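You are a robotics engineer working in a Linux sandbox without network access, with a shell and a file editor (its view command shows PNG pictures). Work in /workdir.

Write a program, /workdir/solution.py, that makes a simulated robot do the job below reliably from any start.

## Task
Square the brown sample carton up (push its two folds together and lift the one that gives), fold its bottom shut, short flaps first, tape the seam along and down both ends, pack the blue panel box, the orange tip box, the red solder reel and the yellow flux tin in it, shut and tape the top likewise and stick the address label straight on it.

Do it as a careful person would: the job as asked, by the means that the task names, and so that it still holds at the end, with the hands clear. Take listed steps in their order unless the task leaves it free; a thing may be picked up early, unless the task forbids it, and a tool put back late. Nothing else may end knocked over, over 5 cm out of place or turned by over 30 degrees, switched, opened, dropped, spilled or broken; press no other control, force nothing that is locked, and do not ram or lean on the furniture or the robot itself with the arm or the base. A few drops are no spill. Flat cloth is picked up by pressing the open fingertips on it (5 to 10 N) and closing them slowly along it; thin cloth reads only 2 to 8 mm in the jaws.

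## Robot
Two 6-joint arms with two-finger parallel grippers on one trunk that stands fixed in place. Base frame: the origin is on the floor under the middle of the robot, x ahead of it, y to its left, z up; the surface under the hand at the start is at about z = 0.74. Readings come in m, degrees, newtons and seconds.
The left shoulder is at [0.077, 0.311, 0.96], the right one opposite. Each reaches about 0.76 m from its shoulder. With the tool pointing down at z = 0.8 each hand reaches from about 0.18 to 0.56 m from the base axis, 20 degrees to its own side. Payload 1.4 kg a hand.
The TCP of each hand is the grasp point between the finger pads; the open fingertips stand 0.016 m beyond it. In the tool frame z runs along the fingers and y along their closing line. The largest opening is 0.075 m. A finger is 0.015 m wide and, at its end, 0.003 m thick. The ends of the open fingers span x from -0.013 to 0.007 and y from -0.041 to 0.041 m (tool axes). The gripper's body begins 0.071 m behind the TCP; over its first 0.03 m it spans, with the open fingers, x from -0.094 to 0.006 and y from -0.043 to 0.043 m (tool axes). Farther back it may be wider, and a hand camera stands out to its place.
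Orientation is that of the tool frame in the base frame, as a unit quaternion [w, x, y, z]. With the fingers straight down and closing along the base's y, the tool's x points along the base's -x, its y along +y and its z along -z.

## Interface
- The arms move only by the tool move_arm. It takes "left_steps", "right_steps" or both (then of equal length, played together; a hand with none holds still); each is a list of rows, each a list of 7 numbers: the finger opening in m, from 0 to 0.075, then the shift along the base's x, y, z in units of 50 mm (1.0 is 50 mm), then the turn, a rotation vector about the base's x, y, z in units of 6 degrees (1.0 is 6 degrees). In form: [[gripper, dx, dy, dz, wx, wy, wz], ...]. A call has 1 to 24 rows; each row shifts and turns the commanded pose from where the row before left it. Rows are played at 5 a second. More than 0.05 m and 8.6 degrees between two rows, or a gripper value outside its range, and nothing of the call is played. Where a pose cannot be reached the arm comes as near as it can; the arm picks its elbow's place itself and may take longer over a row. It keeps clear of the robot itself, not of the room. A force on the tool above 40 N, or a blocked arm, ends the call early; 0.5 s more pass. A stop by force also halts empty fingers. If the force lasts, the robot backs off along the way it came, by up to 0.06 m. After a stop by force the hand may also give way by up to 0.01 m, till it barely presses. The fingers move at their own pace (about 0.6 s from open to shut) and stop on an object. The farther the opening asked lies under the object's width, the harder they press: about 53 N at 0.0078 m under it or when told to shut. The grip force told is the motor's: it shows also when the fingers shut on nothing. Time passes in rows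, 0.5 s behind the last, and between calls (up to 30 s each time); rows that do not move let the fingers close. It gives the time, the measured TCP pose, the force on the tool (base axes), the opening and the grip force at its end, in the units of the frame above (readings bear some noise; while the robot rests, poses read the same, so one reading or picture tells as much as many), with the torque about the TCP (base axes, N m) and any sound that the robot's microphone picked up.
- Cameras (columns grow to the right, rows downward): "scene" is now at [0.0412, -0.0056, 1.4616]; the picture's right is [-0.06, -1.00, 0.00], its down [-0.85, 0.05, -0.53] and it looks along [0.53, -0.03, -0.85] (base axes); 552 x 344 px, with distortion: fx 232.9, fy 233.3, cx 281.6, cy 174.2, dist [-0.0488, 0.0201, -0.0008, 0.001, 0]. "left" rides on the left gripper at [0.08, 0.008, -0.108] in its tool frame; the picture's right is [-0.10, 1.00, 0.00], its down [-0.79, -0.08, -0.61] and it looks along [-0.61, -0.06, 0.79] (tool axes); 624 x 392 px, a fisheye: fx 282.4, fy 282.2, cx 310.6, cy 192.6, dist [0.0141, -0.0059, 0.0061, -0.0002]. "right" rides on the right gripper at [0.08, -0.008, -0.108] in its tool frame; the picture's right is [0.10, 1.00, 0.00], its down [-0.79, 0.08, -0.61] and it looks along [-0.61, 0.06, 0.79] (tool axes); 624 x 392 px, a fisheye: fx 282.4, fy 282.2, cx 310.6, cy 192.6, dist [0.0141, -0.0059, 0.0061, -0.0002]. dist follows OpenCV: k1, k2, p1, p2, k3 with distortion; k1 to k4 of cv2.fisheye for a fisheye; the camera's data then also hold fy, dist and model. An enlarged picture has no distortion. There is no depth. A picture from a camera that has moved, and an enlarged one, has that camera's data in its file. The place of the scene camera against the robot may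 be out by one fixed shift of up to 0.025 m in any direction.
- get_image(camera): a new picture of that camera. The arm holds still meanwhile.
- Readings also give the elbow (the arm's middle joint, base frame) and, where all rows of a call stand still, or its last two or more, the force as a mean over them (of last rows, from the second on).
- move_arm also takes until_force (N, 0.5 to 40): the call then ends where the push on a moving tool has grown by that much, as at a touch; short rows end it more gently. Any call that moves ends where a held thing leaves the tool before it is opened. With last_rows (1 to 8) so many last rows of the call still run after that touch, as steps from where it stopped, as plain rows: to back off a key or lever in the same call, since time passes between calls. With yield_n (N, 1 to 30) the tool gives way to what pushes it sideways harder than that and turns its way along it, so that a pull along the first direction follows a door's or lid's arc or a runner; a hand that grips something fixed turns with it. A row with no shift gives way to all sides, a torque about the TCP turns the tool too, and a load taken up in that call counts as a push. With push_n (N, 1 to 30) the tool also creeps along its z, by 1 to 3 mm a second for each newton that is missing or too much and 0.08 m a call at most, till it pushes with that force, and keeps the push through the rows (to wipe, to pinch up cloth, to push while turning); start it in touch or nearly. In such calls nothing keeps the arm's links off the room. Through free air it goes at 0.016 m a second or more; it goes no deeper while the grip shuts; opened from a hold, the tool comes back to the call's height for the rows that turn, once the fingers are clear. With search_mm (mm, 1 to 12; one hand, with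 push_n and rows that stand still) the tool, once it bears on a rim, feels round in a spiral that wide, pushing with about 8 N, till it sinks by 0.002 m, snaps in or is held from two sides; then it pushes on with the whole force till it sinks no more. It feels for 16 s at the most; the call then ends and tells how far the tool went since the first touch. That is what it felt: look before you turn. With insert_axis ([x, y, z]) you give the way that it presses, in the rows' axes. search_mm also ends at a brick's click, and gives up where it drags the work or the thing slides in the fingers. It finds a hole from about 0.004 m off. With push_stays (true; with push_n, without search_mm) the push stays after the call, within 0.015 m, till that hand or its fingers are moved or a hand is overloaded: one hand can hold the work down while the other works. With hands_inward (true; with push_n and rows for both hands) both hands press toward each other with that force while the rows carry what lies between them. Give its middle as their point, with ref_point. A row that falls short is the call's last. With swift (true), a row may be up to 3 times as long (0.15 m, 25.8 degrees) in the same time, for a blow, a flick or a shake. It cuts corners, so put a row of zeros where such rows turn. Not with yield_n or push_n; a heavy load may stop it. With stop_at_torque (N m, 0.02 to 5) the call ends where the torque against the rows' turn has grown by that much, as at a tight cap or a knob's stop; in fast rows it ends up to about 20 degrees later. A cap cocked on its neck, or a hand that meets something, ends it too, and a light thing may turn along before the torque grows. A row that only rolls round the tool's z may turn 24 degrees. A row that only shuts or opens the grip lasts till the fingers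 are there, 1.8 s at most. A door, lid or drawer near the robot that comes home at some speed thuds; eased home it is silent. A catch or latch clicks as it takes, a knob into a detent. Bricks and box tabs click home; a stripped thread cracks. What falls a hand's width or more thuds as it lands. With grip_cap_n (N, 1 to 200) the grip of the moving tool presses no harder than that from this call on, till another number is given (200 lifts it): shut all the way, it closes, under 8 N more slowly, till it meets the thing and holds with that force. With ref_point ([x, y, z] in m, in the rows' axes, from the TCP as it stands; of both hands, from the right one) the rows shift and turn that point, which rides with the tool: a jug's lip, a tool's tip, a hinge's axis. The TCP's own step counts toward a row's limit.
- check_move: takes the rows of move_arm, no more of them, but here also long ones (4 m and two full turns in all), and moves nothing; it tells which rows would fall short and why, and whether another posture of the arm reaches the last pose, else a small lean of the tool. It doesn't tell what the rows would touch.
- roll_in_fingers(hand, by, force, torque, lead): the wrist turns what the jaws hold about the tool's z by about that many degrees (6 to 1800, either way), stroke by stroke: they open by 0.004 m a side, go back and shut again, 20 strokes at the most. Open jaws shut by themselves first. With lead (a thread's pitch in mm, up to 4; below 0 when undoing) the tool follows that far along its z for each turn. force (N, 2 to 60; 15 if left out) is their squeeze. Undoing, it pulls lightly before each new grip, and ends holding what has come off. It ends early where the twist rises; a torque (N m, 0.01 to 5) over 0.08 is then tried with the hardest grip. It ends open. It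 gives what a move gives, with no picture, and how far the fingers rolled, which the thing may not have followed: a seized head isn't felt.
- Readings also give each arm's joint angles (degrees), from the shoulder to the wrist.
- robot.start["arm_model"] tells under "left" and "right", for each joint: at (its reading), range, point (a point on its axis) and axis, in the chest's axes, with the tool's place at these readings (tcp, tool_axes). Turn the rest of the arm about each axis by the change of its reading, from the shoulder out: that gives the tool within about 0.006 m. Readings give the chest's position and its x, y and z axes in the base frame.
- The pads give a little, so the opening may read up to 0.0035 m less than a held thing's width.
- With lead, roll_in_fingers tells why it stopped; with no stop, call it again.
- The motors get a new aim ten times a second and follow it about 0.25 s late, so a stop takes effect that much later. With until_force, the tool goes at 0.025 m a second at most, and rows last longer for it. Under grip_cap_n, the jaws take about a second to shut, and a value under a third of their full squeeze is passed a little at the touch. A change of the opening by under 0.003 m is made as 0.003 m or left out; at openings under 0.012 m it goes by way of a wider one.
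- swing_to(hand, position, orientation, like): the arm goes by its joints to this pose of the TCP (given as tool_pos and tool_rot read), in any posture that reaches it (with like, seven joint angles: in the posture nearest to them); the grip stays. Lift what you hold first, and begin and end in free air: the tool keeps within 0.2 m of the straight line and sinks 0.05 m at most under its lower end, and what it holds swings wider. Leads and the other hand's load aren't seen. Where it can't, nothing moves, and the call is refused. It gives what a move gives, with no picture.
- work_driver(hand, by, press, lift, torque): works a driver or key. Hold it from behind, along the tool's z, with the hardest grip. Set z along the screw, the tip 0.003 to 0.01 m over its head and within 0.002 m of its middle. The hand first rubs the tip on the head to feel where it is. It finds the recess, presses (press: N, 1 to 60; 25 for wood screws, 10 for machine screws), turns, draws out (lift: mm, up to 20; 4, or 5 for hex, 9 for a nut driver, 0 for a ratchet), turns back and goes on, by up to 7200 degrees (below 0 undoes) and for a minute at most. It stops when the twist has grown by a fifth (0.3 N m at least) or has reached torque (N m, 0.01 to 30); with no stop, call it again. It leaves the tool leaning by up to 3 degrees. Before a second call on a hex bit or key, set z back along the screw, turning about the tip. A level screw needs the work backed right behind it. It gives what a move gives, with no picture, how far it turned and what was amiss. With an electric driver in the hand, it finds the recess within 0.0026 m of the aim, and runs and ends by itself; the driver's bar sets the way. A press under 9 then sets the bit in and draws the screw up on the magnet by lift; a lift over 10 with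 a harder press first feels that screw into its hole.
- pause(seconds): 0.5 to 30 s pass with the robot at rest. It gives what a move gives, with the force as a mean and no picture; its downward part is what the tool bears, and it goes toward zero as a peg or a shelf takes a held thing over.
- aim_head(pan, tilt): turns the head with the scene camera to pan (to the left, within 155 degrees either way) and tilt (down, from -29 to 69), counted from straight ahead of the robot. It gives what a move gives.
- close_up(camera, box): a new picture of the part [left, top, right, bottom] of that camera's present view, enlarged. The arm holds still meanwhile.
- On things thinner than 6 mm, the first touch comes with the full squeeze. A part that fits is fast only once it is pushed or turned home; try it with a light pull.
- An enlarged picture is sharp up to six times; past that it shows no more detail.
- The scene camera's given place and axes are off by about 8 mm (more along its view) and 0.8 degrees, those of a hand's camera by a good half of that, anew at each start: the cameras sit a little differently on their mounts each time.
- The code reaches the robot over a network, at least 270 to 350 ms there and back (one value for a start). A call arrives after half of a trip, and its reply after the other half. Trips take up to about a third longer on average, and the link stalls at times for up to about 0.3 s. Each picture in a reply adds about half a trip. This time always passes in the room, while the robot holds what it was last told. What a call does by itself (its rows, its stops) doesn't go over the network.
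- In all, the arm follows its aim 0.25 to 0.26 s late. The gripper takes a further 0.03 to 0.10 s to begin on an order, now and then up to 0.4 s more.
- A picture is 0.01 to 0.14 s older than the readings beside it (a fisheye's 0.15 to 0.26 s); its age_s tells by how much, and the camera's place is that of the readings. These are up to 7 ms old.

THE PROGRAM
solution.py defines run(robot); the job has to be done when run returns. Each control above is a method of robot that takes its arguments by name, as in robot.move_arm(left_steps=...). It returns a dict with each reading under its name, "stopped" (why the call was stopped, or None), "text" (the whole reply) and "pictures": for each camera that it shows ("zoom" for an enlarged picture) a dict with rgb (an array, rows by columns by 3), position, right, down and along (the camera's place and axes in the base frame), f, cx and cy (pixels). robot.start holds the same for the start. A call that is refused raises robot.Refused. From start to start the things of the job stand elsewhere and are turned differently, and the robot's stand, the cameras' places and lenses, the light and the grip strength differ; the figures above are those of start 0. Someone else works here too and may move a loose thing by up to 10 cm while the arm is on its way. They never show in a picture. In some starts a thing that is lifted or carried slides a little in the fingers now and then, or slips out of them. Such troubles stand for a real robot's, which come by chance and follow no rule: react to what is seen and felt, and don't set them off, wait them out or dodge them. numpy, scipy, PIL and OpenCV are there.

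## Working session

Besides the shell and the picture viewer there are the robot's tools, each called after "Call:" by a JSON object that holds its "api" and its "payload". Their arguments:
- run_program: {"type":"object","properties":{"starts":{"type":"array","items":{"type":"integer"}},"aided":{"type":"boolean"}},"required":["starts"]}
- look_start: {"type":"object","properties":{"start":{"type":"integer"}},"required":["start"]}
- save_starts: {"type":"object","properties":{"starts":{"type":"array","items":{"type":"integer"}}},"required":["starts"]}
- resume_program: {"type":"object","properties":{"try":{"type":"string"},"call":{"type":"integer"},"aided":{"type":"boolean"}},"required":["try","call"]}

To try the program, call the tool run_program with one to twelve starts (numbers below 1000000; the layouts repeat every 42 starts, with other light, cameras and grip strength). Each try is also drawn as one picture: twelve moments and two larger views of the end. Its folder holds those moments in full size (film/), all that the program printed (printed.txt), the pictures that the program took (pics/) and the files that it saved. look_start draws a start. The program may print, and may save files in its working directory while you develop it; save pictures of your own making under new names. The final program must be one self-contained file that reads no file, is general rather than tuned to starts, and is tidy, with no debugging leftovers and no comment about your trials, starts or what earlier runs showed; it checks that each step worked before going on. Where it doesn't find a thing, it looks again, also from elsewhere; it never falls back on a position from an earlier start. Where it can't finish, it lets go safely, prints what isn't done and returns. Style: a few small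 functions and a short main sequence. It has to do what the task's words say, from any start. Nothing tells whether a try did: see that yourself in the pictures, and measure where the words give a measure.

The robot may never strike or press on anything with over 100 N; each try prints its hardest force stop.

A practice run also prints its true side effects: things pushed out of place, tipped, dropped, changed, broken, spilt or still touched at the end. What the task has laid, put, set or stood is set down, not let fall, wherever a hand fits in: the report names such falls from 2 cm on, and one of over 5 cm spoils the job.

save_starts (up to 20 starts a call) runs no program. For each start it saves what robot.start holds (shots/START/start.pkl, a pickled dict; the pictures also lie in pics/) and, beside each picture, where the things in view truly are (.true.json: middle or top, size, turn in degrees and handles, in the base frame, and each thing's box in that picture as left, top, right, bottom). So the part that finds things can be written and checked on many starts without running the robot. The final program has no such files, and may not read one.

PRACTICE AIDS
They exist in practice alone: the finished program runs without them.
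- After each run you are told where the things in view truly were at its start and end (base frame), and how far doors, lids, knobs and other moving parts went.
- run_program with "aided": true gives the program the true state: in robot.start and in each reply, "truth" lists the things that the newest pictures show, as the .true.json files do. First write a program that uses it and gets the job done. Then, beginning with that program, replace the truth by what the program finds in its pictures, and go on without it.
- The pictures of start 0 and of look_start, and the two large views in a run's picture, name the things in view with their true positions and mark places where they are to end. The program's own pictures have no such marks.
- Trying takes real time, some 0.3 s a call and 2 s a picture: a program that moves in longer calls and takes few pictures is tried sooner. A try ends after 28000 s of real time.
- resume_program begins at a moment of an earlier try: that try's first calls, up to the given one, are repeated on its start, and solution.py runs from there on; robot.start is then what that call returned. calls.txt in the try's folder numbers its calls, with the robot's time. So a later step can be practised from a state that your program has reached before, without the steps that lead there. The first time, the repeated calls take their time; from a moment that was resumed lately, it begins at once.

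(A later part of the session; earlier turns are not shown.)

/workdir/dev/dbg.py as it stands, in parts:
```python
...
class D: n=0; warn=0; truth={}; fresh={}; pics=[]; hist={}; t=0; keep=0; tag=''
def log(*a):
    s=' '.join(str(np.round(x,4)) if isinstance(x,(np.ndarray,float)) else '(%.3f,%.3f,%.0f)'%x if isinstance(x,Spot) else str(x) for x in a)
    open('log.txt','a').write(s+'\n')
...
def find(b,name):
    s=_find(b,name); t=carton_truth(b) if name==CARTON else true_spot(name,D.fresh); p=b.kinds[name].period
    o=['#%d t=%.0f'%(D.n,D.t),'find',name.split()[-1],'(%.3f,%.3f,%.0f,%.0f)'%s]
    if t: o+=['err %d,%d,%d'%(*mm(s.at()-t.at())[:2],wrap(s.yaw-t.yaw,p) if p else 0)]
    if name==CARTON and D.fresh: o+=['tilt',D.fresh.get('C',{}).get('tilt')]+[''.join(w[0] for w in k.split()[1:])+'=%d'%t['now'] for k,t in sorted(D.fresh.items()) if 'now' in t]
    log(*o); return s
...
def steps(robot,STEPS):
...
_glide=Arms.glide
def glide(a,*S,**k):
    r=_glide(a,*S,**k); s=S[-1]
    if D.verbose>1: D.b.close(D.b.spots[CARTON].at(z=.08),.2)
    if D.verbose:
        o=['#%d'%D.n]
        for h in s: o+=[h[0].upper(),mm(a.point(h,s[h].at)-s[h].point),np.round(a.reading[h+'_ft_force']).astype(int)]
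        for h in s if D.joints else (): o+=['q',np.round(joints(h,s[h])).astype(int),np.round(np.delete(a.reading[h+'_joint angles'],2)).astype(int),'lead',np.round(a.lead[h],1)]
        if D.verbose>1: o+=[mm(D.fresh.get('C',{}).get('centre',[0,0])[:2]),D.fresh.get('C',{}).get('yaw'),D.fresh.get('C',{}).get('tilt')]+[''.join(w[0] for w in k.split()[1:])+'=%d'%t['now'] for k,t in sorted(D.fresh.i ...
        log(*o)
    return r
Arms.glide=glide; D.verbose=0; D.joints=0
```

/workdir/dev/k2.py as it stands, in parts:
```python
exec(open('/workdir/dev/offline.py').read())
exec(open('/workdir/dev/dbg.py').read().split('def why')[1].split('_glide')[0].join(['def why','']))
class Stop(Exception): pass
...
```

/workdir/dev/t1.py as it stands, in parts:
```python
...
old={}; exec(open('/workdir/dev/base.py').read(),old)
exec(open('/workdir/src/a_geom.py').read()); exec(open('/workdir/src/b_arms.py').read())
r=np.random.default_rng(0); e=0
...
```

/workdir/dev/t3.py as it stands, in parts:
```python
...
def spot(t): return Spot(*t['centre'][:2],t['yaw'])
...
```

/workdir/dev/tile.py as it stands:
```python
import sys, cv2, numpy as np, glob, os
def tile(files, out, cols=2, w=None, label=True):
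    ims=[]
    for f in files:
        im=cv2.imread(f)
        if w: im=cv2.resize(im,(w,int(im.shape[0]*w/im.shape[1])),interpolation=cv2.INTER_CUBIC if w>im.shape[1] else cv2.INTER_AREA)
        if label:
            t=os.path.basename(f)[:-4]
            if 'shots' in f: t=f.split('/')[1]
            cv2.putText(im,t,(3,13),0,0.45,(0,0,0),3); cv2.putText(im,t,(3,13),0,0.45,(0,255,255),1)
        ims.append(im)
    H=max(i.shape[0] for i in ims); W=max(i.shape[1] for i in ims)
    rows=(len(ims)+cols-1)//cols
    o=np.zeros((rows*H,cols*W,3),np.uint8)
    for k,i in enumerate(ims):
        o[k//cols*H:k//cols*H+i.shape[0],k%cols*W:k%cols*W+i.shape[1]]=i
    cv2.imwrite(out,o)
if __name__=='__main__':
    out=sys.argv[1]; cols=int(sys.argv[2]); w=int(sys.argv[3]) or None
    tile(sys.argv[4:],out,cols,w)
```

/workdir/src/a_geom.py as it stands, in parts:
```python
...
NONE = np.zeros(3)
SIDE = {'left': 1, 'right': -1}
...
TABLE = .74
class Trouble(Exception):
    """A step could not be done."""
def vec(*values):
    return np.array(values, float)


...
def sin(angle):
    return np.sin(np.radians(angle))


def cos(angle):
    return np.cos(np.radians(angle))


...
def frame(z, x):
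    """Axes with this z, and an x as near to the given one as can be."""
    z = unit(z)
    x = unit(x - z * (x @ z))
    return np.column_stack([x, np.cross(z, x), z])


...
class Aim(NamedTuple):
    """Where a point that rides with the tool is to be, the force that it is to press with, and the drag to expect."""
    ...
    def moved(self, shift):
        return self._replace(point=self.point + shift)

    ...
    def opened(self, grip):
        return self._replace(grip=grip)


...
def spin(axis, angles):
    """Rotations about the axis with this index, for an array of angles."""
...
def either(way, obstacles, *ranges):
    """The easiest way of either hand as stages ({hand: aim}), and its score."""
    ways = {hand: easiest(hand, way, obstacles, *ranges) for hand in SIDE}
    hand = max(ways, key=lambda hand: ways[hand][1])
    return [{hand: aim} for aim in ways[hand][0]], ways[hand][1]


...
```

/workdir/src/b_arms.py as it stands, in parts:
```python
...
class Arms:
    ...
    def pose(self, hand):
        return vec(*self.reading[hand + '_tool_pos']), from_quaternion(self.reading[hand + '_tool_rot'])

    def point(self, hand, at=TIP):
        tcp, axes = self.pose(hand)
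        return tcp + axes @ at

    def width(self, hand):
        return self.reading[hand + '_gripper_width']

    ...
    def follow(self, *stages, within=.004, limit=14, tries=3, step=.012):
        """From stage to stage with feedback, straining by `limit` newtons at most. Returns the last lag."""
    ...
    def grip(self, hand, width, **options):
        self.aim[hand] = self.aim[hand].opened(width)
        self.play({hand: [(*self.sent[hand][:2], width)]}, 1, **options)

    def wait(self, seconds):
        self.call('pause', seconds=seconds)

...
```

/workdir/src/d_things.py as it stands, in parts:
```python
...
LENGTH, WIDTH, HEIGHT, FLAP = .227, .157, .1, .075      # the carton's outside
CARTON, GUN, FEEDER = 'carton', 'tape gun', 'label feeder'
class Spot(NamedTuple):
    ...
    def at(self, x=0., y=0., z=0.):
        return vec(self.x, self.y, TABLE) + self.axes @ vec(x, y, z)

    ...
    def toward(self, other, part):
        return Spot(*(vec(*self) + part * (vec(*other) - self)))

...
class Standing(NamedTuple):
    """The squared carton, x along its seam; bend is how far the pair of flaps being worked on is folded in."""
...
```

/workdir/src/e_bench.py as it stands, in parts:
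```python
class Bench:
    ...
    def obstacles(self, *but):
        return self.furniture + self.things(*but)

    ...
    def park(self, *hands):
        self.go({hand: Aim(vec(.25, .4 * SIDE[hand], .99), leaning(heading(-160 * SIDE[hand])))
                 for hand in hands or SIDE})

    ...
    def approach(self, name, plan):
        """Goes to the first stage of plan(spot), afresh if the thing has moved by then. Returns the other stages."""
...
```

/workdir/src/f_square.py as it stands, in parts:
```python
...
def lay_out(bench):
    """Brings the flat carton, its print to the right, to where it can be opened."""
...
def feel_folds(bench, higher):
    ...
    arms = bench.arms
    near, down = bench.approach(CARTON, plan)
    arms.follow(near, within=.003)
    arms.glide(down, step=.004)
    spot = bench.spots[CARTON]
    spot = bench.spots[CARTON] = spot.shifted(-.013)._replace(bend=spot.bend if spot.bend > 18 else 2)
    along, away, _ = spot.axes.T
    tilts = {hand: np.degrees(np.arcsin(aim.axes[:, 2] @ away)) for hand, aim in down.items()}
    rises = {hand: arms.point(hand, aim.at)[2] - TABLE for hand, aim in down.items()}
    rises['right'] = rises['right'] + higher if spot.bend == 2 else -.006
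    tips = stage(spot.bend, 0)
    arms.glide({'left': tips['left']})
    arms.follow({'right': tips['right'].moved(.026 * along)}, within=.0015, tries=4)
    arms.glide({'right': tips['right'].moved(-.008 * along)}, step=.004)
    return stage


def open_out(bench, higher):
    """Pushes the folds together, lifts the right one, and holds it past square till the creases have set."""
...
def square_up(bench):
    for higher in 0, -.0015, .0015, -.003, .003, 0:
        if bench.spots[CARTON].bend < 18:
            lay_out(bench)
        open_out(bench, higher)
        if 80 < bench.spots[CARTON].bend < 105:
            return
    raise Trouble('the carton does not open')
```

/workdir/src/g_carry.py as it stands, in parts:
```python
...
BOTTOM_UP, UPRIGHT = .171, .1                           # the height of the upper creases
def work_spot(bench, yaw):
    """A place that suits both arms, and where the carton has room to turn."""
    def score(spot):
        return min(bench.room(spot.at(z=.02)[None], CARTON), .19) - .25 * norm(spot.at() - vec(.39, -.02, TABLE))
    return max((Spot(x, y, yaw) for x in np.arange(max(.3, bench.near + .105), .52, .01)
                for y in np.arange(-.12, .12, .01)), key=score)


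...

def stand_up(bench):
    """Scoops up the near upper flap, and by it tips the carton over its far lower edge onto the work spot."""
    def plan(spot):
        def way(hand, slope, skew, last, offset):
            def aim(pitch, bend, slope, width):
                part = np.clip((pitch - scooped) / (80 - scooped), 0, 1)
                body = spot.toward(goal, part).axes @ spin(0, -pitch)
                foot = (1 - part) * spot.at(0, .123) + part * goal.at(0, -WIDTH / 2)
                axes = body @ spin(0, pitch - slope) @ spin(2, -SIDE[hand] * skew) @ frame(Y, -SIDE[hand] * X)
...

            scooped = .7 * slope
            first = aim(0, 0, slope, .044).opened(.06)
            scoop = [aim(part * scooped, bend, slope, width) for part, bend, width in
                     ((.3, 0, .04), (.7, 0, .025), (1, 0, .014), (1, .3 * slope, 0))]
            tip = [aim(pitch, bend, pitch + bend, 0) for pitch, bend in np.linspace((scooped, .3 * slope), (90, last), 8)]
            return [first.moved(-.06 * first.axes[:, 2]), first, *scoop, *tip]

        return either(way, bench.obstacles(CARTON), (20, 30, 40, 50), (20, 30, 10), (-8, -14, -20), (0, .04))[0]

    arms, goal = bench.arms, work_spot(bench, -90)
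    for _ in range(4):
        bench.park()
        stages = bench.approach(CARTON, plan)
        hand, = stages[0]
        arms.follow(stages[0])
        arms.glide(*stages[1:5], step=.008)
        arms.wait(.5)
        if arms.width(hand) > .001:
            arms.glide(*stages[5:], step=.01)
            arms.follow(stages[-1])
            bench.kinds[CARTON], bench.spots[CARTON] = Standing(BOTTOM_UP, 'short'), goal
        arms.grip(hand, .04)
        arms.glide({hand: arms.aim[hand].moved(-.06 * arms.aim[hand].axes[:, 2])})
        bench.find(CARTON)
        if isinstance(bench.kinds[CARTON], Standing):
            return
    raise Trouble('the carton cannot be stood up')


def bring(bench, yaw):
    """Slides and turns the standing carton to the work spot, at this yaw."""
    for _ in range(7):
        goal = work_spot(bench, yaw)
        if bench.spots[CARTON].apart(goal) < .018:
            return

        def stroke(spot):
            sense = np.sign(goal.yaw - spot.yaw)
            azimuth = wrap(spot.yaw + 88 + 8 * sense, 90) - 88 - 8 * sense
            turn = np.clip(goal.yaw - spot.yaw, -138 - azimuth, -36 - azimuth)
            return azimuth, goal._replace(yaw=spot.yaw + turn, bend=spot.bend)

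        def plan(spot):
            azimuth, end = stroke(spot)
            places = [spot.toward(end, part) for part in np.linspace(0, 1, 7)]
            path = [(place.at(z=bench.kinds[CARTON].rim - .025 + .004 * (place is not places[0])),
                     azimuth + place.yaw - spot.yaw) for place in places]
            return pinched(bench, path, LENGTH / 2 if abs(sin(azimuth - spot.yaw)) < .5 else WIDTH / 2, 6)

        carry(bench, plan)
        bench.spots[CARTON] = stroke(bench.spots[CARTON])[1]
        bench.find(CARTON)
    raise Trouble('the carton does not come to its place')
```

View /workdir/view/a.png

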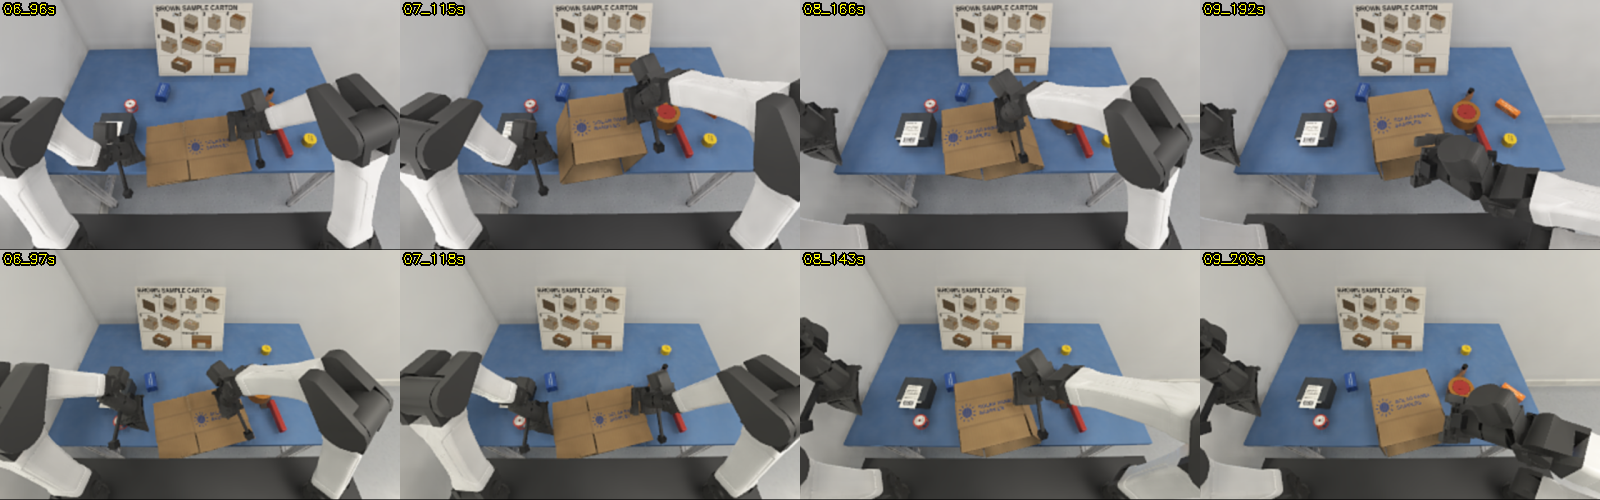

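```bash
cd /workdir && python3 - <<'EOF'
s=open('dev/dbg.py').read()
s=s.replace("def glide(a,*S,**k):\n","def glide(a,*S,**k):\n    if D.split and len(S)>1: return all([glide(a,s,**k) for s in S])\n").replace("D.joints=0","D.joints=0; D.split=0")
s=s.replace("np.round(a.reading[h+'_ft_force']).astype(int)]\n","np.round(a.reading[h+'_ft_force']).astype(int),'w%d'%(a.width(h)*1000)]\n")
open('dev/dbg.py','w').write(s)
EOF
cat > dev/x4.py <<'EOF'
def run(robot):
    D.verbose=2; D.split=1
    steps(robot,[('square',square_up),('stand',stand_up)])
EOF
dev/res 065_start1 square dev/x4.py
```

```text
runs/065_start1 call 77
14:18:23
```

Call:
{"api": "resume_program", "payload": {"try": "065_start1", "call": 77, "aided": true}}

```text
start 1: the program ran to its end; ended at 237 s after 42 calls; force stops 0; side effects: so carton back bottom is still touched; picture: runs/066_start1/film.png
truly, at the start (base frame, m): blue panel box middle [0.692, 0.183, 0.759], turned -10.0 degrees; brown sample carton inside top [0.463, 0.144, 0.818], turned -92.0 degrees; orange tip box middle [0.599, -0.431, 0.752], turned -138.0 degrees; red solder reel middle [0.619, 0.311, 0.756], turned 157.0 degrees; yellow flux tin middle [0.443, -0.392, 0.755], turned 170.0 degrees; address label middle [0.448, 0.335, 0.815], turned -90.0 degrees; brown sample carton back bottom flap middle [0.414, -0.005, 0.751], turned to 0.0 degrees (shut 90.0, open 0.0); brown sample carton back wall middle [0.501, -0.007, 0.751], turned to 178.0 degrees (shut 90.0, open 0.0); brown sample carton front bottom flap middle [0.419, 0.145, 0.742], turned to 0.0 degrees (shut 90.0, open 0.0); brown sample carton left bottom flap middle [0.424, 0.18, 0.748], turned to 0.0 degrees (shut 90.0,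 open 0.0); label feeder middle [0.481, 0.335, 0.777], turned -90.0 degrees; brown sample carton back top flap middle [0.587, -0.01, 0.751], turned to 0.0 degrees (shut 90.0, open 0.0); red tape gun middle [0.519, -0.256, 0.769], turned 10.0 degrees; brown sample carton left wall middle [0.506, 0.178, 0.748], turned to 2.0 degrees (shut 90.0, open 0.0); brown sample carton front top flap middle [0.592, 0.14, 0.742], turned to 0.0 degrees (shut 90.0, open 0.0)
truly, at the end (base frame, m): brown sample carton middle [0.306, -0.03, 0.859], turned -85.0 degrees; blue panel box middle [0.692, 0.183, 0.759], turned -10.0 degrees; brown sample carton inside top [0.38, -0.023, 0.905], turned -85.0 degrees; orange tip box middle [0.599, -0.431, 0.752], turned -138.0 degrees; red solder reel middle [0.619, 0.311, 0.756], turned 157.0 degrees; yellow flux tin middle [0.443, -0.392, 0.755], turned 170.0 degrees; address label middle [0.448, 0.335, 0.815], turned -90.0 degrees; brown sample carton back bottom flap middle [0.455, -0.034, 0.952], turned to 1.4 degrees (shut 90.0, open 0.0); brown sample carton back wall middle [0.459, -0.034, 0.866], turned to 96.5 degrees (shut 90.0, open 0.0); brown sample carton right bottom flap middle [0.388, -0.143, 0.945], turned to 0.0 degrees (shut 90.0, open 0.0); brown sample carton front bottom flap middle [0.302, -0.03, 0.945], turned to 0.1 degrees (shut 90.0, open 0.0); brown sample carton left bottom flap middle [0.37, 0.08, 0.945], turned to -0.0 degrees (shut 90.0, open 0.0); brown sample carton right wall middle [0.392, -0.143, 0.863], turned to 83.5 degrees (shut 90.0, open 0.0); brown sample carton left wall middle [0.374, 0.08, 0.862], turned to 83.5 degrees (shut 90.0, open 0.0); brown sample carton back top flap middle [0.464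, -0.034, 0.78], turned to -0.6 degrees (shut 90.0, open 0.0); brown sample carton right top flap middle [0.396, -0.143, 0.781], turned to 0.1 degrees (shut 90.0, open 0.0)
truly, parts that move: brown sample carton back bottom flap turns from 90 (shut) to 0 (open) degrees: 0 at the start, -5.9 to 4.7 on the way, 1.4 at the end; brown sample carton back wall turns from 90 (shut) to 0 (open) degrees: 178 at the start, 45 to 178 on the way, 96.5 at the end; brown sample carton front bottom flap turns from 90 (shut) to 0 (open) degrees: 0 at the start, 0 to 0.1 on the way, 0.1 at the end; brown sample carton left bottom flap turns from 90 (shut) to 0 (open) degrees: 0 at the start, 0 to 0 on the way, -0 at the end; brown sample carton back top flap turns from 90 (shut) to 0 (open) degrees: 0 at the start, -0.6 to 0 on the way, -0.6 at the end; brown sample carton left wall turns from 90 (shut) to 0 (open) degrees: 2 at the start, 2 to 135 on the way, 83.5 at the end; brown sample carton front top flap turns from 90 (shut) to 0 (open) degrees: 0 at the start, 0 to 0 on the way, 0 at the end; brown sample carton left top flap turns from 90 (shut) to 0 (open) degrees: 0 at the start, 0 to 0 on the way, 0 at the end
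```

```bash
cd /workdir && dev/lg 066 - ; dev/v 6 266 zoom
```

```text
runs/066_start1
#82 t=193 find carton (0.438,-0.006,-79,92) tilt None lw=92
#84 R [-2 -1 0] [0 -1 0] w59 [0 0] None None lw=92
#86 R [0 -1 -5] [0 -1 -1] w40 [442 -6] -80.0 5 lw=92
#88 R [-1 -1 -4] [-2 -2 -1] w25 [446 -2] -81.0 13 lw=91
#90 R [1 -1 -1] [-1 0 -2] w14 [449 0] -82.0 20 lw=90
#92 R [3 2 6] [-1 1 0] w2 [449 -4] -78.0 22 bbf=-5 lw=89
#95 R [3 2 6] [0 0 0] w2 [449 -4] -78.0 22 bbf=-5 lw=89
#97 R [4 0 5] [-2 -3 -2] w2 [429 -7] -79.0 30 bbf=-5 lw=88
#99 R [3 1 3] [-1 -1 -2] w2 [413 -6] -81.0 37 bbf=-4 lw=88
#101 R [4 3 5] [-3 -3 -2] w2 [403 -6] -82.0 43 bbf=-4 lw=88
#103 R [7 3 8] [-2 -2 -1] w2 [397 -5] -84.0 49 bbf=-4 lw=88
#105 R [11 4 14] [-2 -1 -1] w2 [396 -4] -86.0 54 bbf=-4 lw=88
#107 R [17 8 22] [-2 -2 2] w2 [397 -4] -88.0 58 bbf=-4 lw=89
#109 R [23 7 31] [-3 -2 3] w2 [415 -4] -88.0 70 bbf=2 lw=88
#111 R [23 7 31] [0 -2 3] w2 [415 -4] -88.0 70 bbf=2 lw=88
#113 R [23 7 27] [-2 -4 5] w2 [416 -4] -88.0 71 bbf=4 lw=88
#115 R [22 7 26] [4 1 10] w2 [415 -5] -87.0 71 bbf=4 lw=88
#118 R [-42 -9 -59] [4 3 0] w39 [306 -30] -85.0 87 lw=83
#119 t=235 find carton (0.383,-0.028,-89,4) err 0,4,-3 tilt 87 lw=83
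== stand call 119 t=235
real 48 sim 235 calls 119
```

View /workdir/view/a.png

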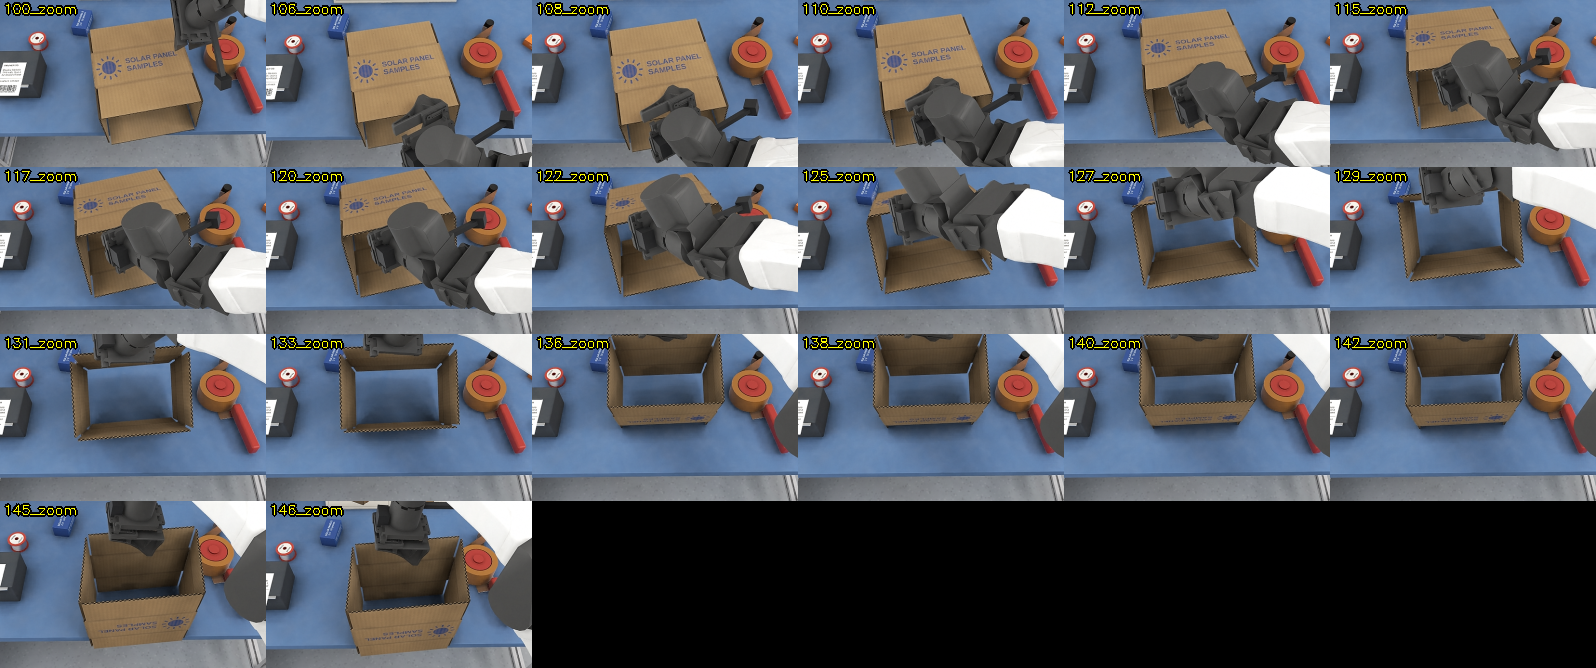

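```bash
cd /workdir && python3 - <<'EOF'
s=open('src/g_carry.py').read()
a=s.index("def stand_up(bench):"); b=s.index("def bring(bench, yaw):")
s=s[:a]+'''def stand_up(bench):
    """Scoops up the near upper flap, carries the carton by it, and tips it over its far lower edge at the work spot."""
    def plan(spot):
        def way(hand, first, skew, last, offset):
            def aim(pitch, slope, width=0., part=0., lift=0.):
                bend = (slope - pitch) * (width == 0)
                body = spot.toward(goal, part).axes @ spin(0, -pitch)
                foot = (1 - part) * spot.at(0, .123, lift) + part * goal.at(0, -WIDTH / 2, lift)
                axes = body @ spin(0, pitch - slope) @ spin(2, -SIDE[hand] * skew) @ frame(Y, -SIDE[hand] * X)
                edge = foot + body @ vec(-SIDE[hand] * offset, -BOTTOM_UP - FLAP * cos(bend), .155 + FLAP * sin(bend))
                return Aim(edge, axes, width, vec(0, -SIDE[hand] * width / 2, -.008))

            start = aim(0, first, .044).opened(.06)
            scoop = [aim(part * first, first, width) for part, width in ((.2, .04), (.5, .025), (.75, .014), (.85, 0))]
            carried = [aim(slope - 4, slope, 0, part, .014) for part, slope in np.linspace((0, first), (1, last), 6)]
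            return [start.moved(-.06 * start.axes[:, 2]), start, *scoop, *carried,
                    *(aim(pitch, last, 0, 1) for pitch in np.linspace(last - 4, 90, 3))]
        return either(way, bench.obstacles(CARTON), (20, 30, 40, 50), (20, 30, 10), (84, 78, 72), (0, .04))[0]

    arms, goal = bench.arms, work_spot(bench, -90)
    for _ in range(4):
        bench.park()
        stages = bench.approach(CARTON, plan)
        hand, = stages[0]
        arms.follow(stages[0])
        arms.glide(*stages[1:5], step=.008)
        arms.wait(.5)
        if arms.width(hand) > .001 and arms.glide(*stages[5:], step=.01):
            bench.kinds[CARTON], bench.spots[CARTON] = Standing(BOTTOM_UP, 'short'), goal
        arms.let_go(hand, .04)
        bench.find(CARTON)
        if isinstance(bench.kinds[CARTON], Standing):
            return
    raise Trouble('the carton cannot be stood up')


'''+s[b:]
open('src/g_carry.py','w').write(s)
s=open('src/b_arms.py').read()
s=s.replace('''    def wait(self''','''    def let_go(self, hand, width, back=.06):
        """Eases off where the hand is, opens it, and draws it back along its fingers."""
        tcp, axes = self.pose(hand)
        self.lead[hand] = np.zeros(6)
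        self.glide({hand: Aim(tcp, axes, self.aim[hand].grip, NONE)})
        self.grip(hand, width)
        self.glide({hand: self.aim[hand].moved(-back * axes[:, 2])})

    def wait(self''')
open('src/b_arms.py','w').write(s)
EOF
cat > dev/x4.py <<'EOF'
def once(b):
    lay_out(b); D.verbose=1; D.joints=1; open_out(b,0)
def run(robot):
    steps(robot,[('square',once)])
EOF
dev/res 065_start6 survey dev/x4.py
```

```text
runs/065_start6 call 30
14:22:49
```

Call:
{"api": "resume_program", "payload": {"try": "065_start6", "call": 30, "aided": true}}

```text
start 6: the program ran to its end; ended at 113 s after 29 calls; force stops 0; side effects: none; picture: runs/067_start6/film.png
truly, at the start (base frame, m): blue panel box middle [0.586, 0.222, 0.759], turned -166.0 degrees; brown sample carton inside top [0.259, 0.016, 0.82], turned -111.0 degrees; orange tip box middle [0.651, -0.388, 0.752], turned -147.0 degrees; red solder reel middle [0.541, -0.024, 0.756], turned -112.0 degrees; yellow flux tin middle [0.345, -0.474, 0.755], turned -161.0 degrees; address label middle [0.299, 0.355, 0.815], turned -122.0 degrees; brown sample carton left bottom flap middle [0.234, 0.064, 0.75], turned to 0.0 degrees (shut 90.0, open 0.0); brown sample carton left wall middle [0.311, 0.035, 0.751], turned to 2.0 degrees (shut 90.0, open 0.0); brown sample carton front bottom flap middle [0.218, 0.033, 0.743], turned to 0.0 degrees (shut 90.0, open 0.0); brown sample carton left top flap middle [0.388, 0.005, 0.752], turned to 0.0 degrees (shut 90.0, open 0.0); brown sample carton front top flap middle [0.379, -0.029, 0.745], turned to 0.0 degrees (shut 90.0, open 0.0); red tape gun middle [0.369, -0.256, 0.769], turned 10.0 degrees; brown sample carton back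 bottom flap middle [0.164, -0.107, 0.75], turned to 0.0 degrees (shut 90.0, open 0.0); brown sample carton back wall middle [0.245, -0.138, 0.751], turned to 178.0 degrees (shut 90.0, open 0.0); label feeder middle [0.327, 0.338, 0.777], turned -122.0 degrees; brown sample carton back top flap middle [0.326, -0.169, 0.751], turned to 0.1 degrees (shut 90.0, open 0.0)
truly, at the end (base frame, m): blue panel box middle [0.586, 0.222, 0.759], turned -166.0 degrees; brown sample carton inside top [0.345, 0.128, 0.82], turned -105.0 degrees; orange tip box middle [0.651, -0.388, 0.752], turned -147.0 degrees; red solder reel middle [0.541, -0.024, 0.756], turned -112.0 degrees; yellow flux tin middle [0.345, -0.474, 0.755], turned -161.0 degrees; address label middle [0.299, 0.355, 0.815], turned -122.0 degrees; label feeder middle [0.327, 0.338, 0.777], turned -122.0 degrees; brown sample carton left wall middle [0.395, 0.151, 0.75], turned to 2.0 degrees (shut 90.0, open 0.0); brown sample carton left bottom flap middle [0.316, 0.173, 0.75], turned to -0.0 degrees (shut 90.0, open 0.0); brown sample carton back wall middle [0.346, -0.027, 0.751], turned to 178.0 degrees (shut 90.0, open 0.0); brown sample carton right bottom flap middle [0.257, -0.039, 0.744], turned to 0.4 degrees (shut 90.0, open 0.0); brown sample carton back bottom flap middle [0.263, -0.004, 0.75], turned to 0.0 degrees (shut 90.0, open 0.0); brown sample carton front bottom flap middle [0.303, 0.141, 0.743], turned to 0.4 degrees (shut 90.0, open 0.0); brown sample carton back top flap middle [0.429, -0.05, 0.751], turned to -0.1 degrees (shut 90.0, open 0.0); brown sample carton left top flap middle [0.475, 0.13, 0.751], turned to 0.0 degrees (shut 90.0, open 0.0); brown sample carton front top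 flap middle [0.469, 0.095, 0.744], turned to 0.2 degrees (shut 90.0, open 0.0)
truly, parts that move: brown sample carton left bottom flap turns from 90 (shut) to 0 (open) degrees: 0 at the start, 0 to 0 on the way, -0 at the end; brown sample carton left wall turns from 90 (shut) to 0 (open) degrees: 2 at the start, 2 to 2 on the way, 2 at the end; brown sample carton front bottom flap turns from 90 (shut) to 0 (open) degrees: 0 at the start, 0 to 0.4 on the way, 0.4 at the end; brown sample carton left top flap turns from 90 (shut) to 0 (open) degrees: 0 at the start, 0 to 0 on the way, 0 at the end; brown sample carton front top flap turns from 90 (shut) to 0 (open) degrees: 0 at the start, 0 to 0.2 on the way, 0.2 at the end; brown sample carton back bottom flap turns from 90 (shut) to 0 (open) degrees: 0 at the start, 0 to 0 on the way, 0 at the end; brown sample carton back wall turns from 90 (shut) to 0 (open) degrees: 178 at the start, 178 to 178 on the way, 178 at the end; brown sample carton back top flap turns from 90 (shut) to 0 (open) degrees: 0.1 at the start, -0.7 to 0.1 on the way, -0.1 at the end
```

```bash
cd /workdir && cat runs/067*/log.txt | sed -E 's/ +/ /g; s/\[ /[/g' | cut -c1-330 | tail -16
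```

```text
#47 L [1 0 9] [-1 0 5] w0 R [0 -1 7] [-3 -1 12] w60 q [0 41 108 30 66 -12] [0 40 108 31 66 -12] lead [-0. 0.3 0.1 -0.3 -0. -0. ] q [30 20 143 -5 92 44] [30 18 143 -3 92 44] lead [-0.1 -0.1 0.3 -0.2 -0.2 -0.1]
#48 L [1 1 0] [2 1 2] w0 q [0 40 108 31 66 -11] [0 40 108 31 66 -11] lead [-0. 0.3 0.1 -0.3 -0. -0. ]
#49 R [2 1 -1] [0 0 0] w60 q [30 16 143 -2 92 44] [30 17 143 -2 92 44] lead [-0.1 -0.1 0.3 -0.2 -0.2 -0.1]
#50 R [-1 -1 -1] [1 1 0] w60 q [30 16 143 -2 92 44] [30 16 143 -2 92 44] lead [-0.2 -0.6 0.7 -0.1 -0.5 0. ]
#51 R [-1 0 0] [-2 0 1] w60 q [30 16 143 -2 92 44] [30 16 143 -2 92 44] lead [-0.2 -0.6 0.4 -0. -0.4 0. ]
#52 R [-2 -4 0] [-1 -1 1] w60 q [35 20 137 1 94 49] [34 20 138 1 94 48] lead [-0.2 -0.5 0.2 0.1 -0.3 0.1]
#53 L [-3 -2 1] [-2 4 1] w0 R [1 7 1] [-3 -6 0] w60 q [0 40 108 31 66 -11] [0 40 108 31 65 -11] lead [-0. 0.3 0.1 -0.3 -0. -0. ] q [34 19 139 0 94 48] [34 19 138 0 93 48] lead [-0.2 -0.5 0.2 0.1 -0.3 0.1]
#54 L [-4 -4 1] [0 11 1] w0 R [2 9 2] [-3 -10 -4] w61 q [0 40 108 31 66 -11] [0 40 108 31 65 -11] lead [-0. 0.3 0.1 -0.3 -0. -0. ] q [34 19 139 0 94 48] [34 19 138 -1 92 48] lead [-0.2 -0.5 0.2 0.1 -0.3 0.1]
 ! 55 move_arm ['stopped in row 11 (right hand): the arm was blocked (hand on something outside)']
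#55 L [-1 3 1] [0 0 0] w0 R [-6 -7 -4] [0 -1 1] w60 q [0 40 108 31 66 -11] [0 39 108 31 67 -12] lead [-0. 0.3 0.1 -0.3 -0. -0. ] q [34 17 138 2 94 48] [34 18 138 4 95 47] lead [-0.2 -0.5 0.2 0.1 -0.3 0.1]
#56 L [-3 -4 0] [-3 2 4] w0 R [8 15 5] [1 0 -1] w60 q [0 40 108 31 66 -11] [0 40 108 31 65 -11] lead [-0. 0.3 0.1 -0.3 -0. -0. ] q [34 17 138 2 94 48] [34 17 138 -1 92 50] lead [-0.2 -0.5 0.2 0.1 -0.3 0.1]
#57 R [6 15 2] [3 2 -3] w60 q [32 6 137 15 93 46] [32 6 137 11 91 48] lead [-0.2 -0.5 0.2 0.1 -0.3 0.1]
#58 L [-8 -8 -4] [0 0 -1] w0 q [-2 34 105 42 66 -14] [-2 34 106 42 64 -13] lead [-0. 0.3 0.1 -0.3 -0. -0. ]
#59 t=112 find carton (0.383,0.116,-105,2) tilt None bbf=0 btf=0 bw=178 fbf=0 ftf=0 lbf=0 ltf=0 lw=2 rw=2
== square call 59 t=112
real 58 sim 112 calls 59
```

```bash
cd /workdir && ls runs/067_start6/pics | tr '\n' ' '; python3 dev/tile.py view/a.png 2 800 $(ls runs/067_start6/pics/*zoom.png | tail -2)
```

```text
038_zoom.json 038_zoom.png 039_zoom.json 039_zoom.png 043_zoom.json 043_zoom.png 047_zoom.json 047_zoom.png 051_zoom.json 051_zoom.png 054_zoom.json 054_zoom.png 058_zoom.json 058_zoom.png 076_zoom.json 076_zoom.png 
```

View /workdir/view/a.png

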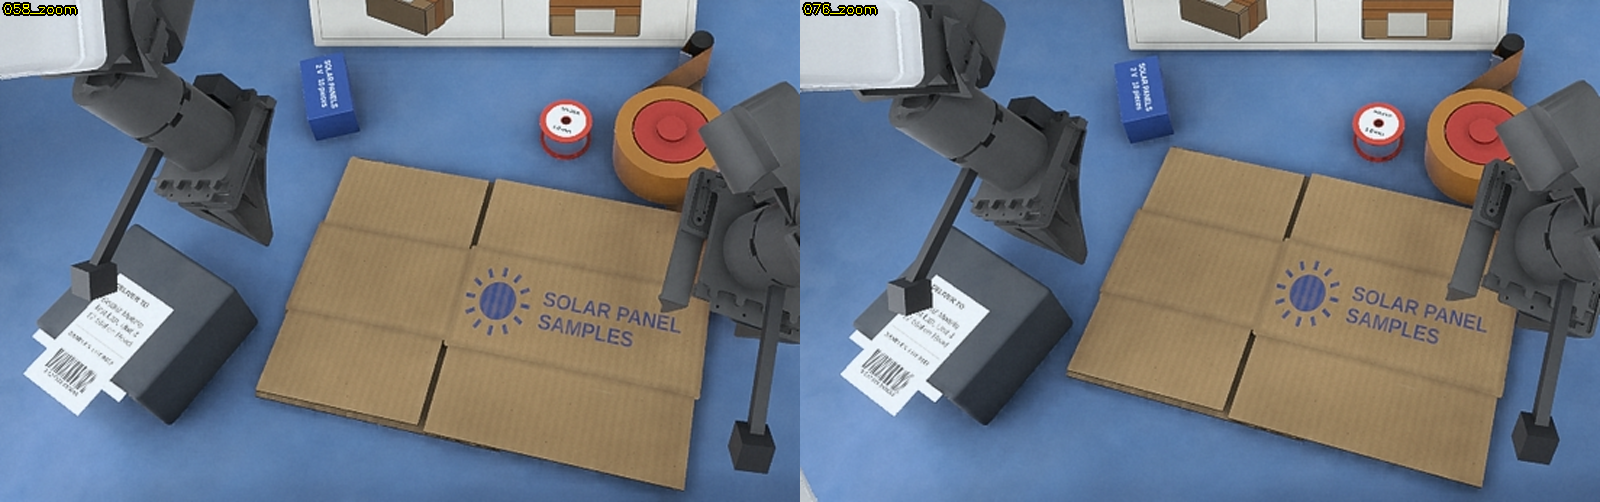

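```bash
cd /workdir && python3 - <<'EOF'
import json
for s in range(20):
    o={}
    for c in ('left','right','scene'):
        d=json.load(open(f'shots/{s}/pics/000_{c}.true.json'))
        for t in d['things']: o[t['name'].replace('brown sample carton','C')]=t
    print(s,*['%s=%d'%(''.join(w[0] for w in k.split()),round((t.get('centre') or t.get('top'))[2]*1000-740)) for k,t in sorted(o.items()) if k.startswith('C ') and 'inside' not in k], [o['C inside']['top'],o['C inside']['yaw']] if 'C inside' in o else '')
EOF
for r in 059_start0 060_start1 060_start8 060_start12 060_start14; do grep -h "find carton" runs/$r/log.txt | sed -n '/,2) /p' | head -1 | cut -c1-80; done
```

```text
0 Cbbf=11 Crbf=4 Crw=4 [[0.341, 0.041, 0.818], -84.0]
1 Cbbf=11 Cbtf=11 Cbw=11 Cfbf=2 Cftf=2 Clbf=8 Clw=8 [[0.463, 0.144, 0.818], -92.0]
2 Cbbf=11 Cbtf=11 Cbw=11 Cfbf=2 Cftf=2 Clbf=8 Cltf=8 Clw=8 [[0.448, 0.078, 0.818], -108.0]
3 Cbbf=11 Cbw=11 Cfbf=2 Cftf=2 Clbf=8 Cltf=8 Clw=8 Crbf=4 [[0.418, 0.1, 0.818], -90.0]
4 Cbbf=11 Crbf=4 [[0.468, 0.05, 0.818], -90.0]
5 [[0.428, 0.09, 0.818], -92.0]
6 Cbbf=10 Cbtf=11 Cbw=11 Cfbf=3 Cftf=5 Clbf=10 Cltf=12 Clw=11 [[0.259, 0.016, 0.82], -111.0]
7 Cbbf=11 Cbw=11 Cfbf=2 Cftf=2 Clbf=8 Cltf=8 Clw=8 Crbf=4 [[0.368, 0.0, 0.818], -90.0]
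8 Cbbf=11 Cbtf=11 Cbw=11 Cfbf=2 Cftf=2 Clbf=8 Cltf=8 Clw=8 [[0.267, 0.156, 0.818], -106.0]
9 Cbbf=11 Cbw=11 Cfbf=2 Cftf=2 Clbf=8 Cltf=8 Clw=8 Crbf=4 [[0.368, 0.05, 0.818], -90.0]
10 Cbbf=11 Cbw=11 Cfbf=2 Cftf=2 Clbf=8 Cltf=8 Clw=8 Crbf=4 [[0.418, 0.05, 0.818], -90.0]
11 Cbbf=11 Cbtf=11 Cbw=11 Cfbf=2 Cftf=2 Clbf=8 Clw=8 [[0.468, 0.05, 0.818], -90.0]
12 Cbbf=11 Cbtf=11 Cbw=11 Crbf=4 Crw=4 [[0.389, 0.041, 0.818], -100.0]
13 Cbtf=11 Cbw=11 Cfbf=2 Cftf=2 Clbf=8 Cltf=8 Clw=8 [[0.435, -0.041, 0.818], -7.0]
14 Cbbf=11 Cbw=11 Cfbf=2 Cftf=2 Clbf=8 Cltf=8 Clw=8 [[0.377, -0.041, 0.818], -79.0]
15 Cbtf=11 Cbw=11 Cfbf=2 Cftf=2 Clbf=8 Cltf=8 Clw=8 [[0.334, 0.096, 0.818], -64.0]
16 Cbbf=11 Cbw=11 Cfbf=2 Cftf=2 Clbf=8 Cltf=8 Clw=8 Crbf=4 [[0.368, 0.097, 0.818], -96.0]
17 Cbbf=11 Crbf=4 Crw=4 [[0.418, 0.1, 0.818], -90.0]
18 Cbbf=11 Cbw=11 Cfbf=2 Cftf=2 Clbf=8 Cltf=8 Clw=8 Crbf=4 [[0.359, -0.011, 0.818], -87.0]
19 Cbbf=11 Cbtf=11 Cbw=11 Cfbf=2 Cftf=2 Clbf=8 Cltf=8 Clw=8 [[0.273, 0.083, 0.818], -87.0]
#41 t=82 find carton (0.418,0.103,-83,2) err -2,-4,0 tilt 0 bbf=0 btf=0 bw=178 f
#41 t=76 find carton (0.386,0.152,-92,2) tilt None bbf=0 btf=0 bw=178 lbf=0 ltf=
#41 t=81 find carton (0.524,0.065,-95,2) err 1,10,0 tilt 0 bbf=0 btf=0 bw=178 lb
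#42 t=79 find carton (0.451,-0.049,-99,2) err -1,-3,0 tilt 0 bbf=0 bw=178 lbf=0 
```

```bash
cd /workdir && python3 dev/tile.py view/a.png 3 533 runs/067_start6/pics/038_zoom.png shots/6/pics/000_left.png shots/6/pics/000_scene.png; python3 - <<'EOF'
import json
for s in (6,8):
  d=json.load(open(f'/workdir/shots/{s}/pics/000_scene.true.json'))
  for t in d['things']:
    if 'carton' in t['name']: print(s,{k:v for k,v in t.items() if k in('name','centre','top','size','tilt','yaw','now')})
EOF
```

```text
6 {'name': 'brown sample carton inside', 'top': [0.259, 0.016, 0.82], 'size': [0.208, 0.138], 'yaw': -111.0}
6 {'name': 'brown sample carton left bottom flap', 'centre': [0.234, 0.064, 0.75], 'now': 0.0}
6 {'name': 'brown sample carton left wall', 'centre': [0.311, 0.035, 0.751], 'now': 2.0}
6 {'name': 'brown sample carton front bottom flap', 'centre': [0.218, 0.033, 0.743], 'now': 0.0}
6 {'name': 'brown sample carton left top flap', 'centre': [0.388, 0.005, 0.752], 'now': 0.0}
6 {'name': 'brown sample carton front top flap', 'centre': [0.379, -0.029, 0.745], 'now': 0.0}
6 {'name': 'brown sample carton back bottom flap', 'centre': [0.164, -0.107, 0.75], 'now': 0.0}
6 {'name': 'brown sample carton back wall', 'centre': [0.245, -0.138, 0.751], 'now': 178.0}
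6 {'name': 'brown sample carton back top flap', 'centre': [0.326, -0.169, 0.751], 'now': 0.1}
8 {'name': 'brown sample carton inside', 'top': [0.267, 0.156, 0.818], 'size': [0.208, 0.138], 'yaw': -106.0}
8 {'name': 'brown sample carton left wall', 'centre': [0.317, 0.178, 0.748], 'now': 2.0}
8 {'name': 'brown sample carton left bottom flap', 'centre': [0.237, 0.201, 0.748], 'now': 0.0}
8 {'name': 'brown sample carton left top flap', 'centre': [0.396, 0.156, 0.748], 'now': 0.0}
8 {'name': 'brown sample carton front bottom flap', 'centre': [0.224, 0.168, 0.742], 'now': 0.0}
8 {'name': 'brown sample carton front top flap', 'centre': [0.39, 0.121, 0.742], 'now': 0.0}
8 {'name': 'brown sample carton back wall', 'centre': [0.266, 0.0, 0.751], 'now': 178.0}
8 {'name': 'brown sample carton back bottom flap', 'centre': [0.183, 0.024, 0.751], 'now': 0.0}
8 {'name': 'brown sample carton back top flap', 'centre': [0.349, -0.023, 0.751], 'now': 0.0}
```

View /workdir/view/a.png

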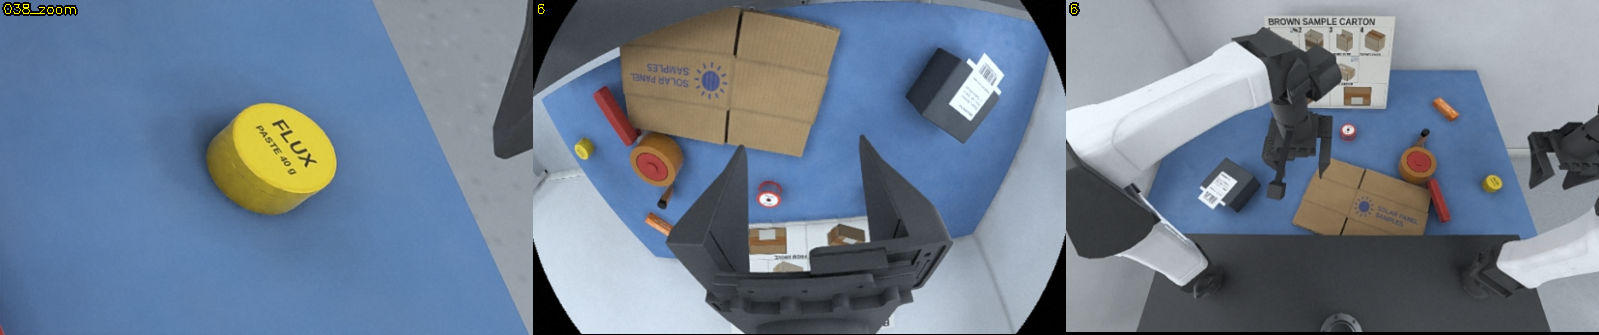

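```bash
cd /workdir && python3 - <<'EOF'
s=open('src/f_square.py').read()
s=s.replace("""    rises = {hand: arms.point(hand, aim.at)[2] - TABLE for hand, aim in down.items()}
    rises['right'] = rises['right'] + higher if spot.bend == 2 else -.006
""","""    rises = {hand: arms.point(hand, down[hand].at)[2] - TABLE + rise for hand, rise in zip(SIDE, higher)}
    if spot.bend > 2:
        rises['right'] = -.006
""")
s=s.replace("for higher in 0, -.0015, .0015, -.003, .003, 0:","for higher in (0, 0), (.003, 0), (0, -.002), (.002, .002), (.003, -.002), (0, .003), (0, 0):")
open('src/f_square.py','w').write(s)
s=open('dev/dbg.py').read()
s=s.replace("        log(*o)\n    return r\nArms.glide","        if D.zs: o+=['%s=%d'%(''.join(w[0] for w in k.split()),round(t['centre'][2]*1000-740)) for k,t in sorted(D.fresh.items()) if k.startswith('C ') and 'centre' in t]\n        log(*o)\n    return r\nArms.glide").replace("D.split=0","D.split=0; D.zs=0")
open('dev/dbg.py','w').write(s)
EOF
cat > dev/x4.py <<'EOF'
def once(b):
    D.verbose=2; D.zs=1; lay_out(b);  open_out(b,(.003,0))
def run(robot):
    steps(robot,[('square',once)])
EOF
dev/res 065_start6 survey dev/x4.py
```

```text
runs/065_start6 call 30
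14:27:14
```

Call:
{"api": "resume_program", "payload": {"try": "065_start6", "call": 30, "aided": true}}

```text
start 6: the program ran to its end; ended at 118 s after 42 calls; force stops 0; side effects: none; picture: runs/068_start6/film.png
truly, at the start (base frame, m): blue panel box middle [0.586, 0.222, 0.759], turned -166.0 degrees; brown sample carton inside top [0.259, 0.016, 0.82], turned -111.0 degrees; orange tip box middle [0.651, -0.388, 0.752], turned -147.0 degrees; red solder reel middle [0.541, -0.024, 0.756], turned -112.0 degrees; yellow flux tin middle [0.345, -0.474, 0.755], turned -161.0 degrees; address label middle [0.299, 0.355, 0.815], turned -122.0 degrees; brown sample carton left bottom flap middle [0.234, 0.064, 0.75], turned to 0.0 degrees (shut 90.0, open 0.0); brown sample carton left wall middle [0.311, 0.035, 0.751], turned to 2.0 degrees (shut 90.0, open 0.0); brown sample carton front bottom flap middle [0.218, 0.033, 0.743], turned to 0.0 degrees (shut 90.0, open 0.0); brown sample carton left top flap middle [0.388, 0.005, 0.752], turned to 0.0 degrees (shut 90.0, open 0.0); brown sample carton front top flap middle [0.379, -0.029, 0.745], turned to 0.0 degrees (shut 90.0, open 0.0); red tape gun middle [0.369, -0.256, 0.769], turned 10.0 degrees; brown sample carton back bottom flap middle [0.164, -0.107, 0.75], turned to 0.0 degrees (shut 90.0, open 0.0); brown sample carton back wall middle [0.245, -0.138, 0.751], turned to 178.0 degrees (shut 90.0, open 0.0); label feeder middle [0.327, 0.338, 0.777], turned -122.0 degrees; brown sample carton back top flap middle [0.326, -0.169, 0.751], turned to 0.1 degrees (shut 90.0, open 0.0)
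truly, at the end (base frame, m): brown sample carton middle [0.381, 0.115, 0.743], turned -104.0 degrees; blue panel box middle [0.586, 0.222, 0.759], turned -166.0 degrees; brown sample carton inside top [0.34, 0.125, 0.82], turned -104.0 degrees; orange tip box middle [0.651, -0.388, 0.752], turned -147.0 degrees; red solder reel middle [0.541, -0.024, 0.756], turned -112.0 degrees; yellow flux tin middle [0.345, -0.474, 0.755], turned -161.0 degrees; address label middle [0.299, 0.355, 0.815], turned -122.0 degrees; label feeder middle [0.327, 0.338, 0.777], turned -122.0 degrees; brown sample carton left wall middle [0.39, 0.149, 0.75], turned to 2.0 degrees (shut 90.0, open 0.0); brown sample carton back wall middle [0.345, -0.03, 0.751], turned to 178.0 degrees (shut 90.0, open 0.0); brown sample carton right bottom flap middle [0.257, -0.044, 0.744], turned to 0.4 degrees (shut 90.0, open 0.0); brown sample carton left bottom flap middle [0.31, 0.169, 0.75], turned to 0.0 degrees (shut 90.0, open 0.0); brown sample carton back bottom flap middle [0.261, -0.009, 0.75], turned to 0.0 degrees (shut 90.0, open 0.0); brown sample carton back top flap middle [0.429, -0.051, 0.751], turned to 0.0 degrees (shut 90.0, open 0.0); brown sample carton left top flap middle [0.47, 0.13, 0.751], turned to 0.0 degrees (shut 90.0, open 0.0); brown sample carton front bottom flap middle [0.298, 0.136, 0.743], turned to 0.4 degrees (shut 90.0, open 0.0)
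truly, parts that move: brown sample carton left bottom flap turns from 90 (shut) to 0 (open) degrees: 0 at the start, 0 to 0 on the way, 0 at the end; brown sample carton left wall turns from 90 (shut) to 0 (open) degrees: 2 at the start, 2 to 2 on the way, 2 at the end; brown sample carton front bottom flap turns from 90 (shut) to 0 (open) degrees: 0 at the start, 0 to 0.4 on the way, 0.4 at the end; brown sample carton left top flap turns from 90 (shut) to 0 (open) degrees: 0 at the start, 0 to 0 on the way, 0 at the end; brown sample carton front top flap turns from 90 (shut) to 0 (open) degrees: 0 at the start, 0 to 0.1 on the way, 0.1 at the end; brown sample carton back bottom flap turns from 90 (shut) to 0 (open) degrees: 0 at the start, 0 to 0 on the way, 0 at the end; brown sample carton back wall turns from 90 (shut) to 0 (open) degrees: 178 at the start, 178 to 178 on the way, 178 at the end; brown sample carton back top flap turns from 90 (shut) to 0 (open) degrees: 0.1 at the start, -0.5 to 0.1 on the way, 0 at the end
```

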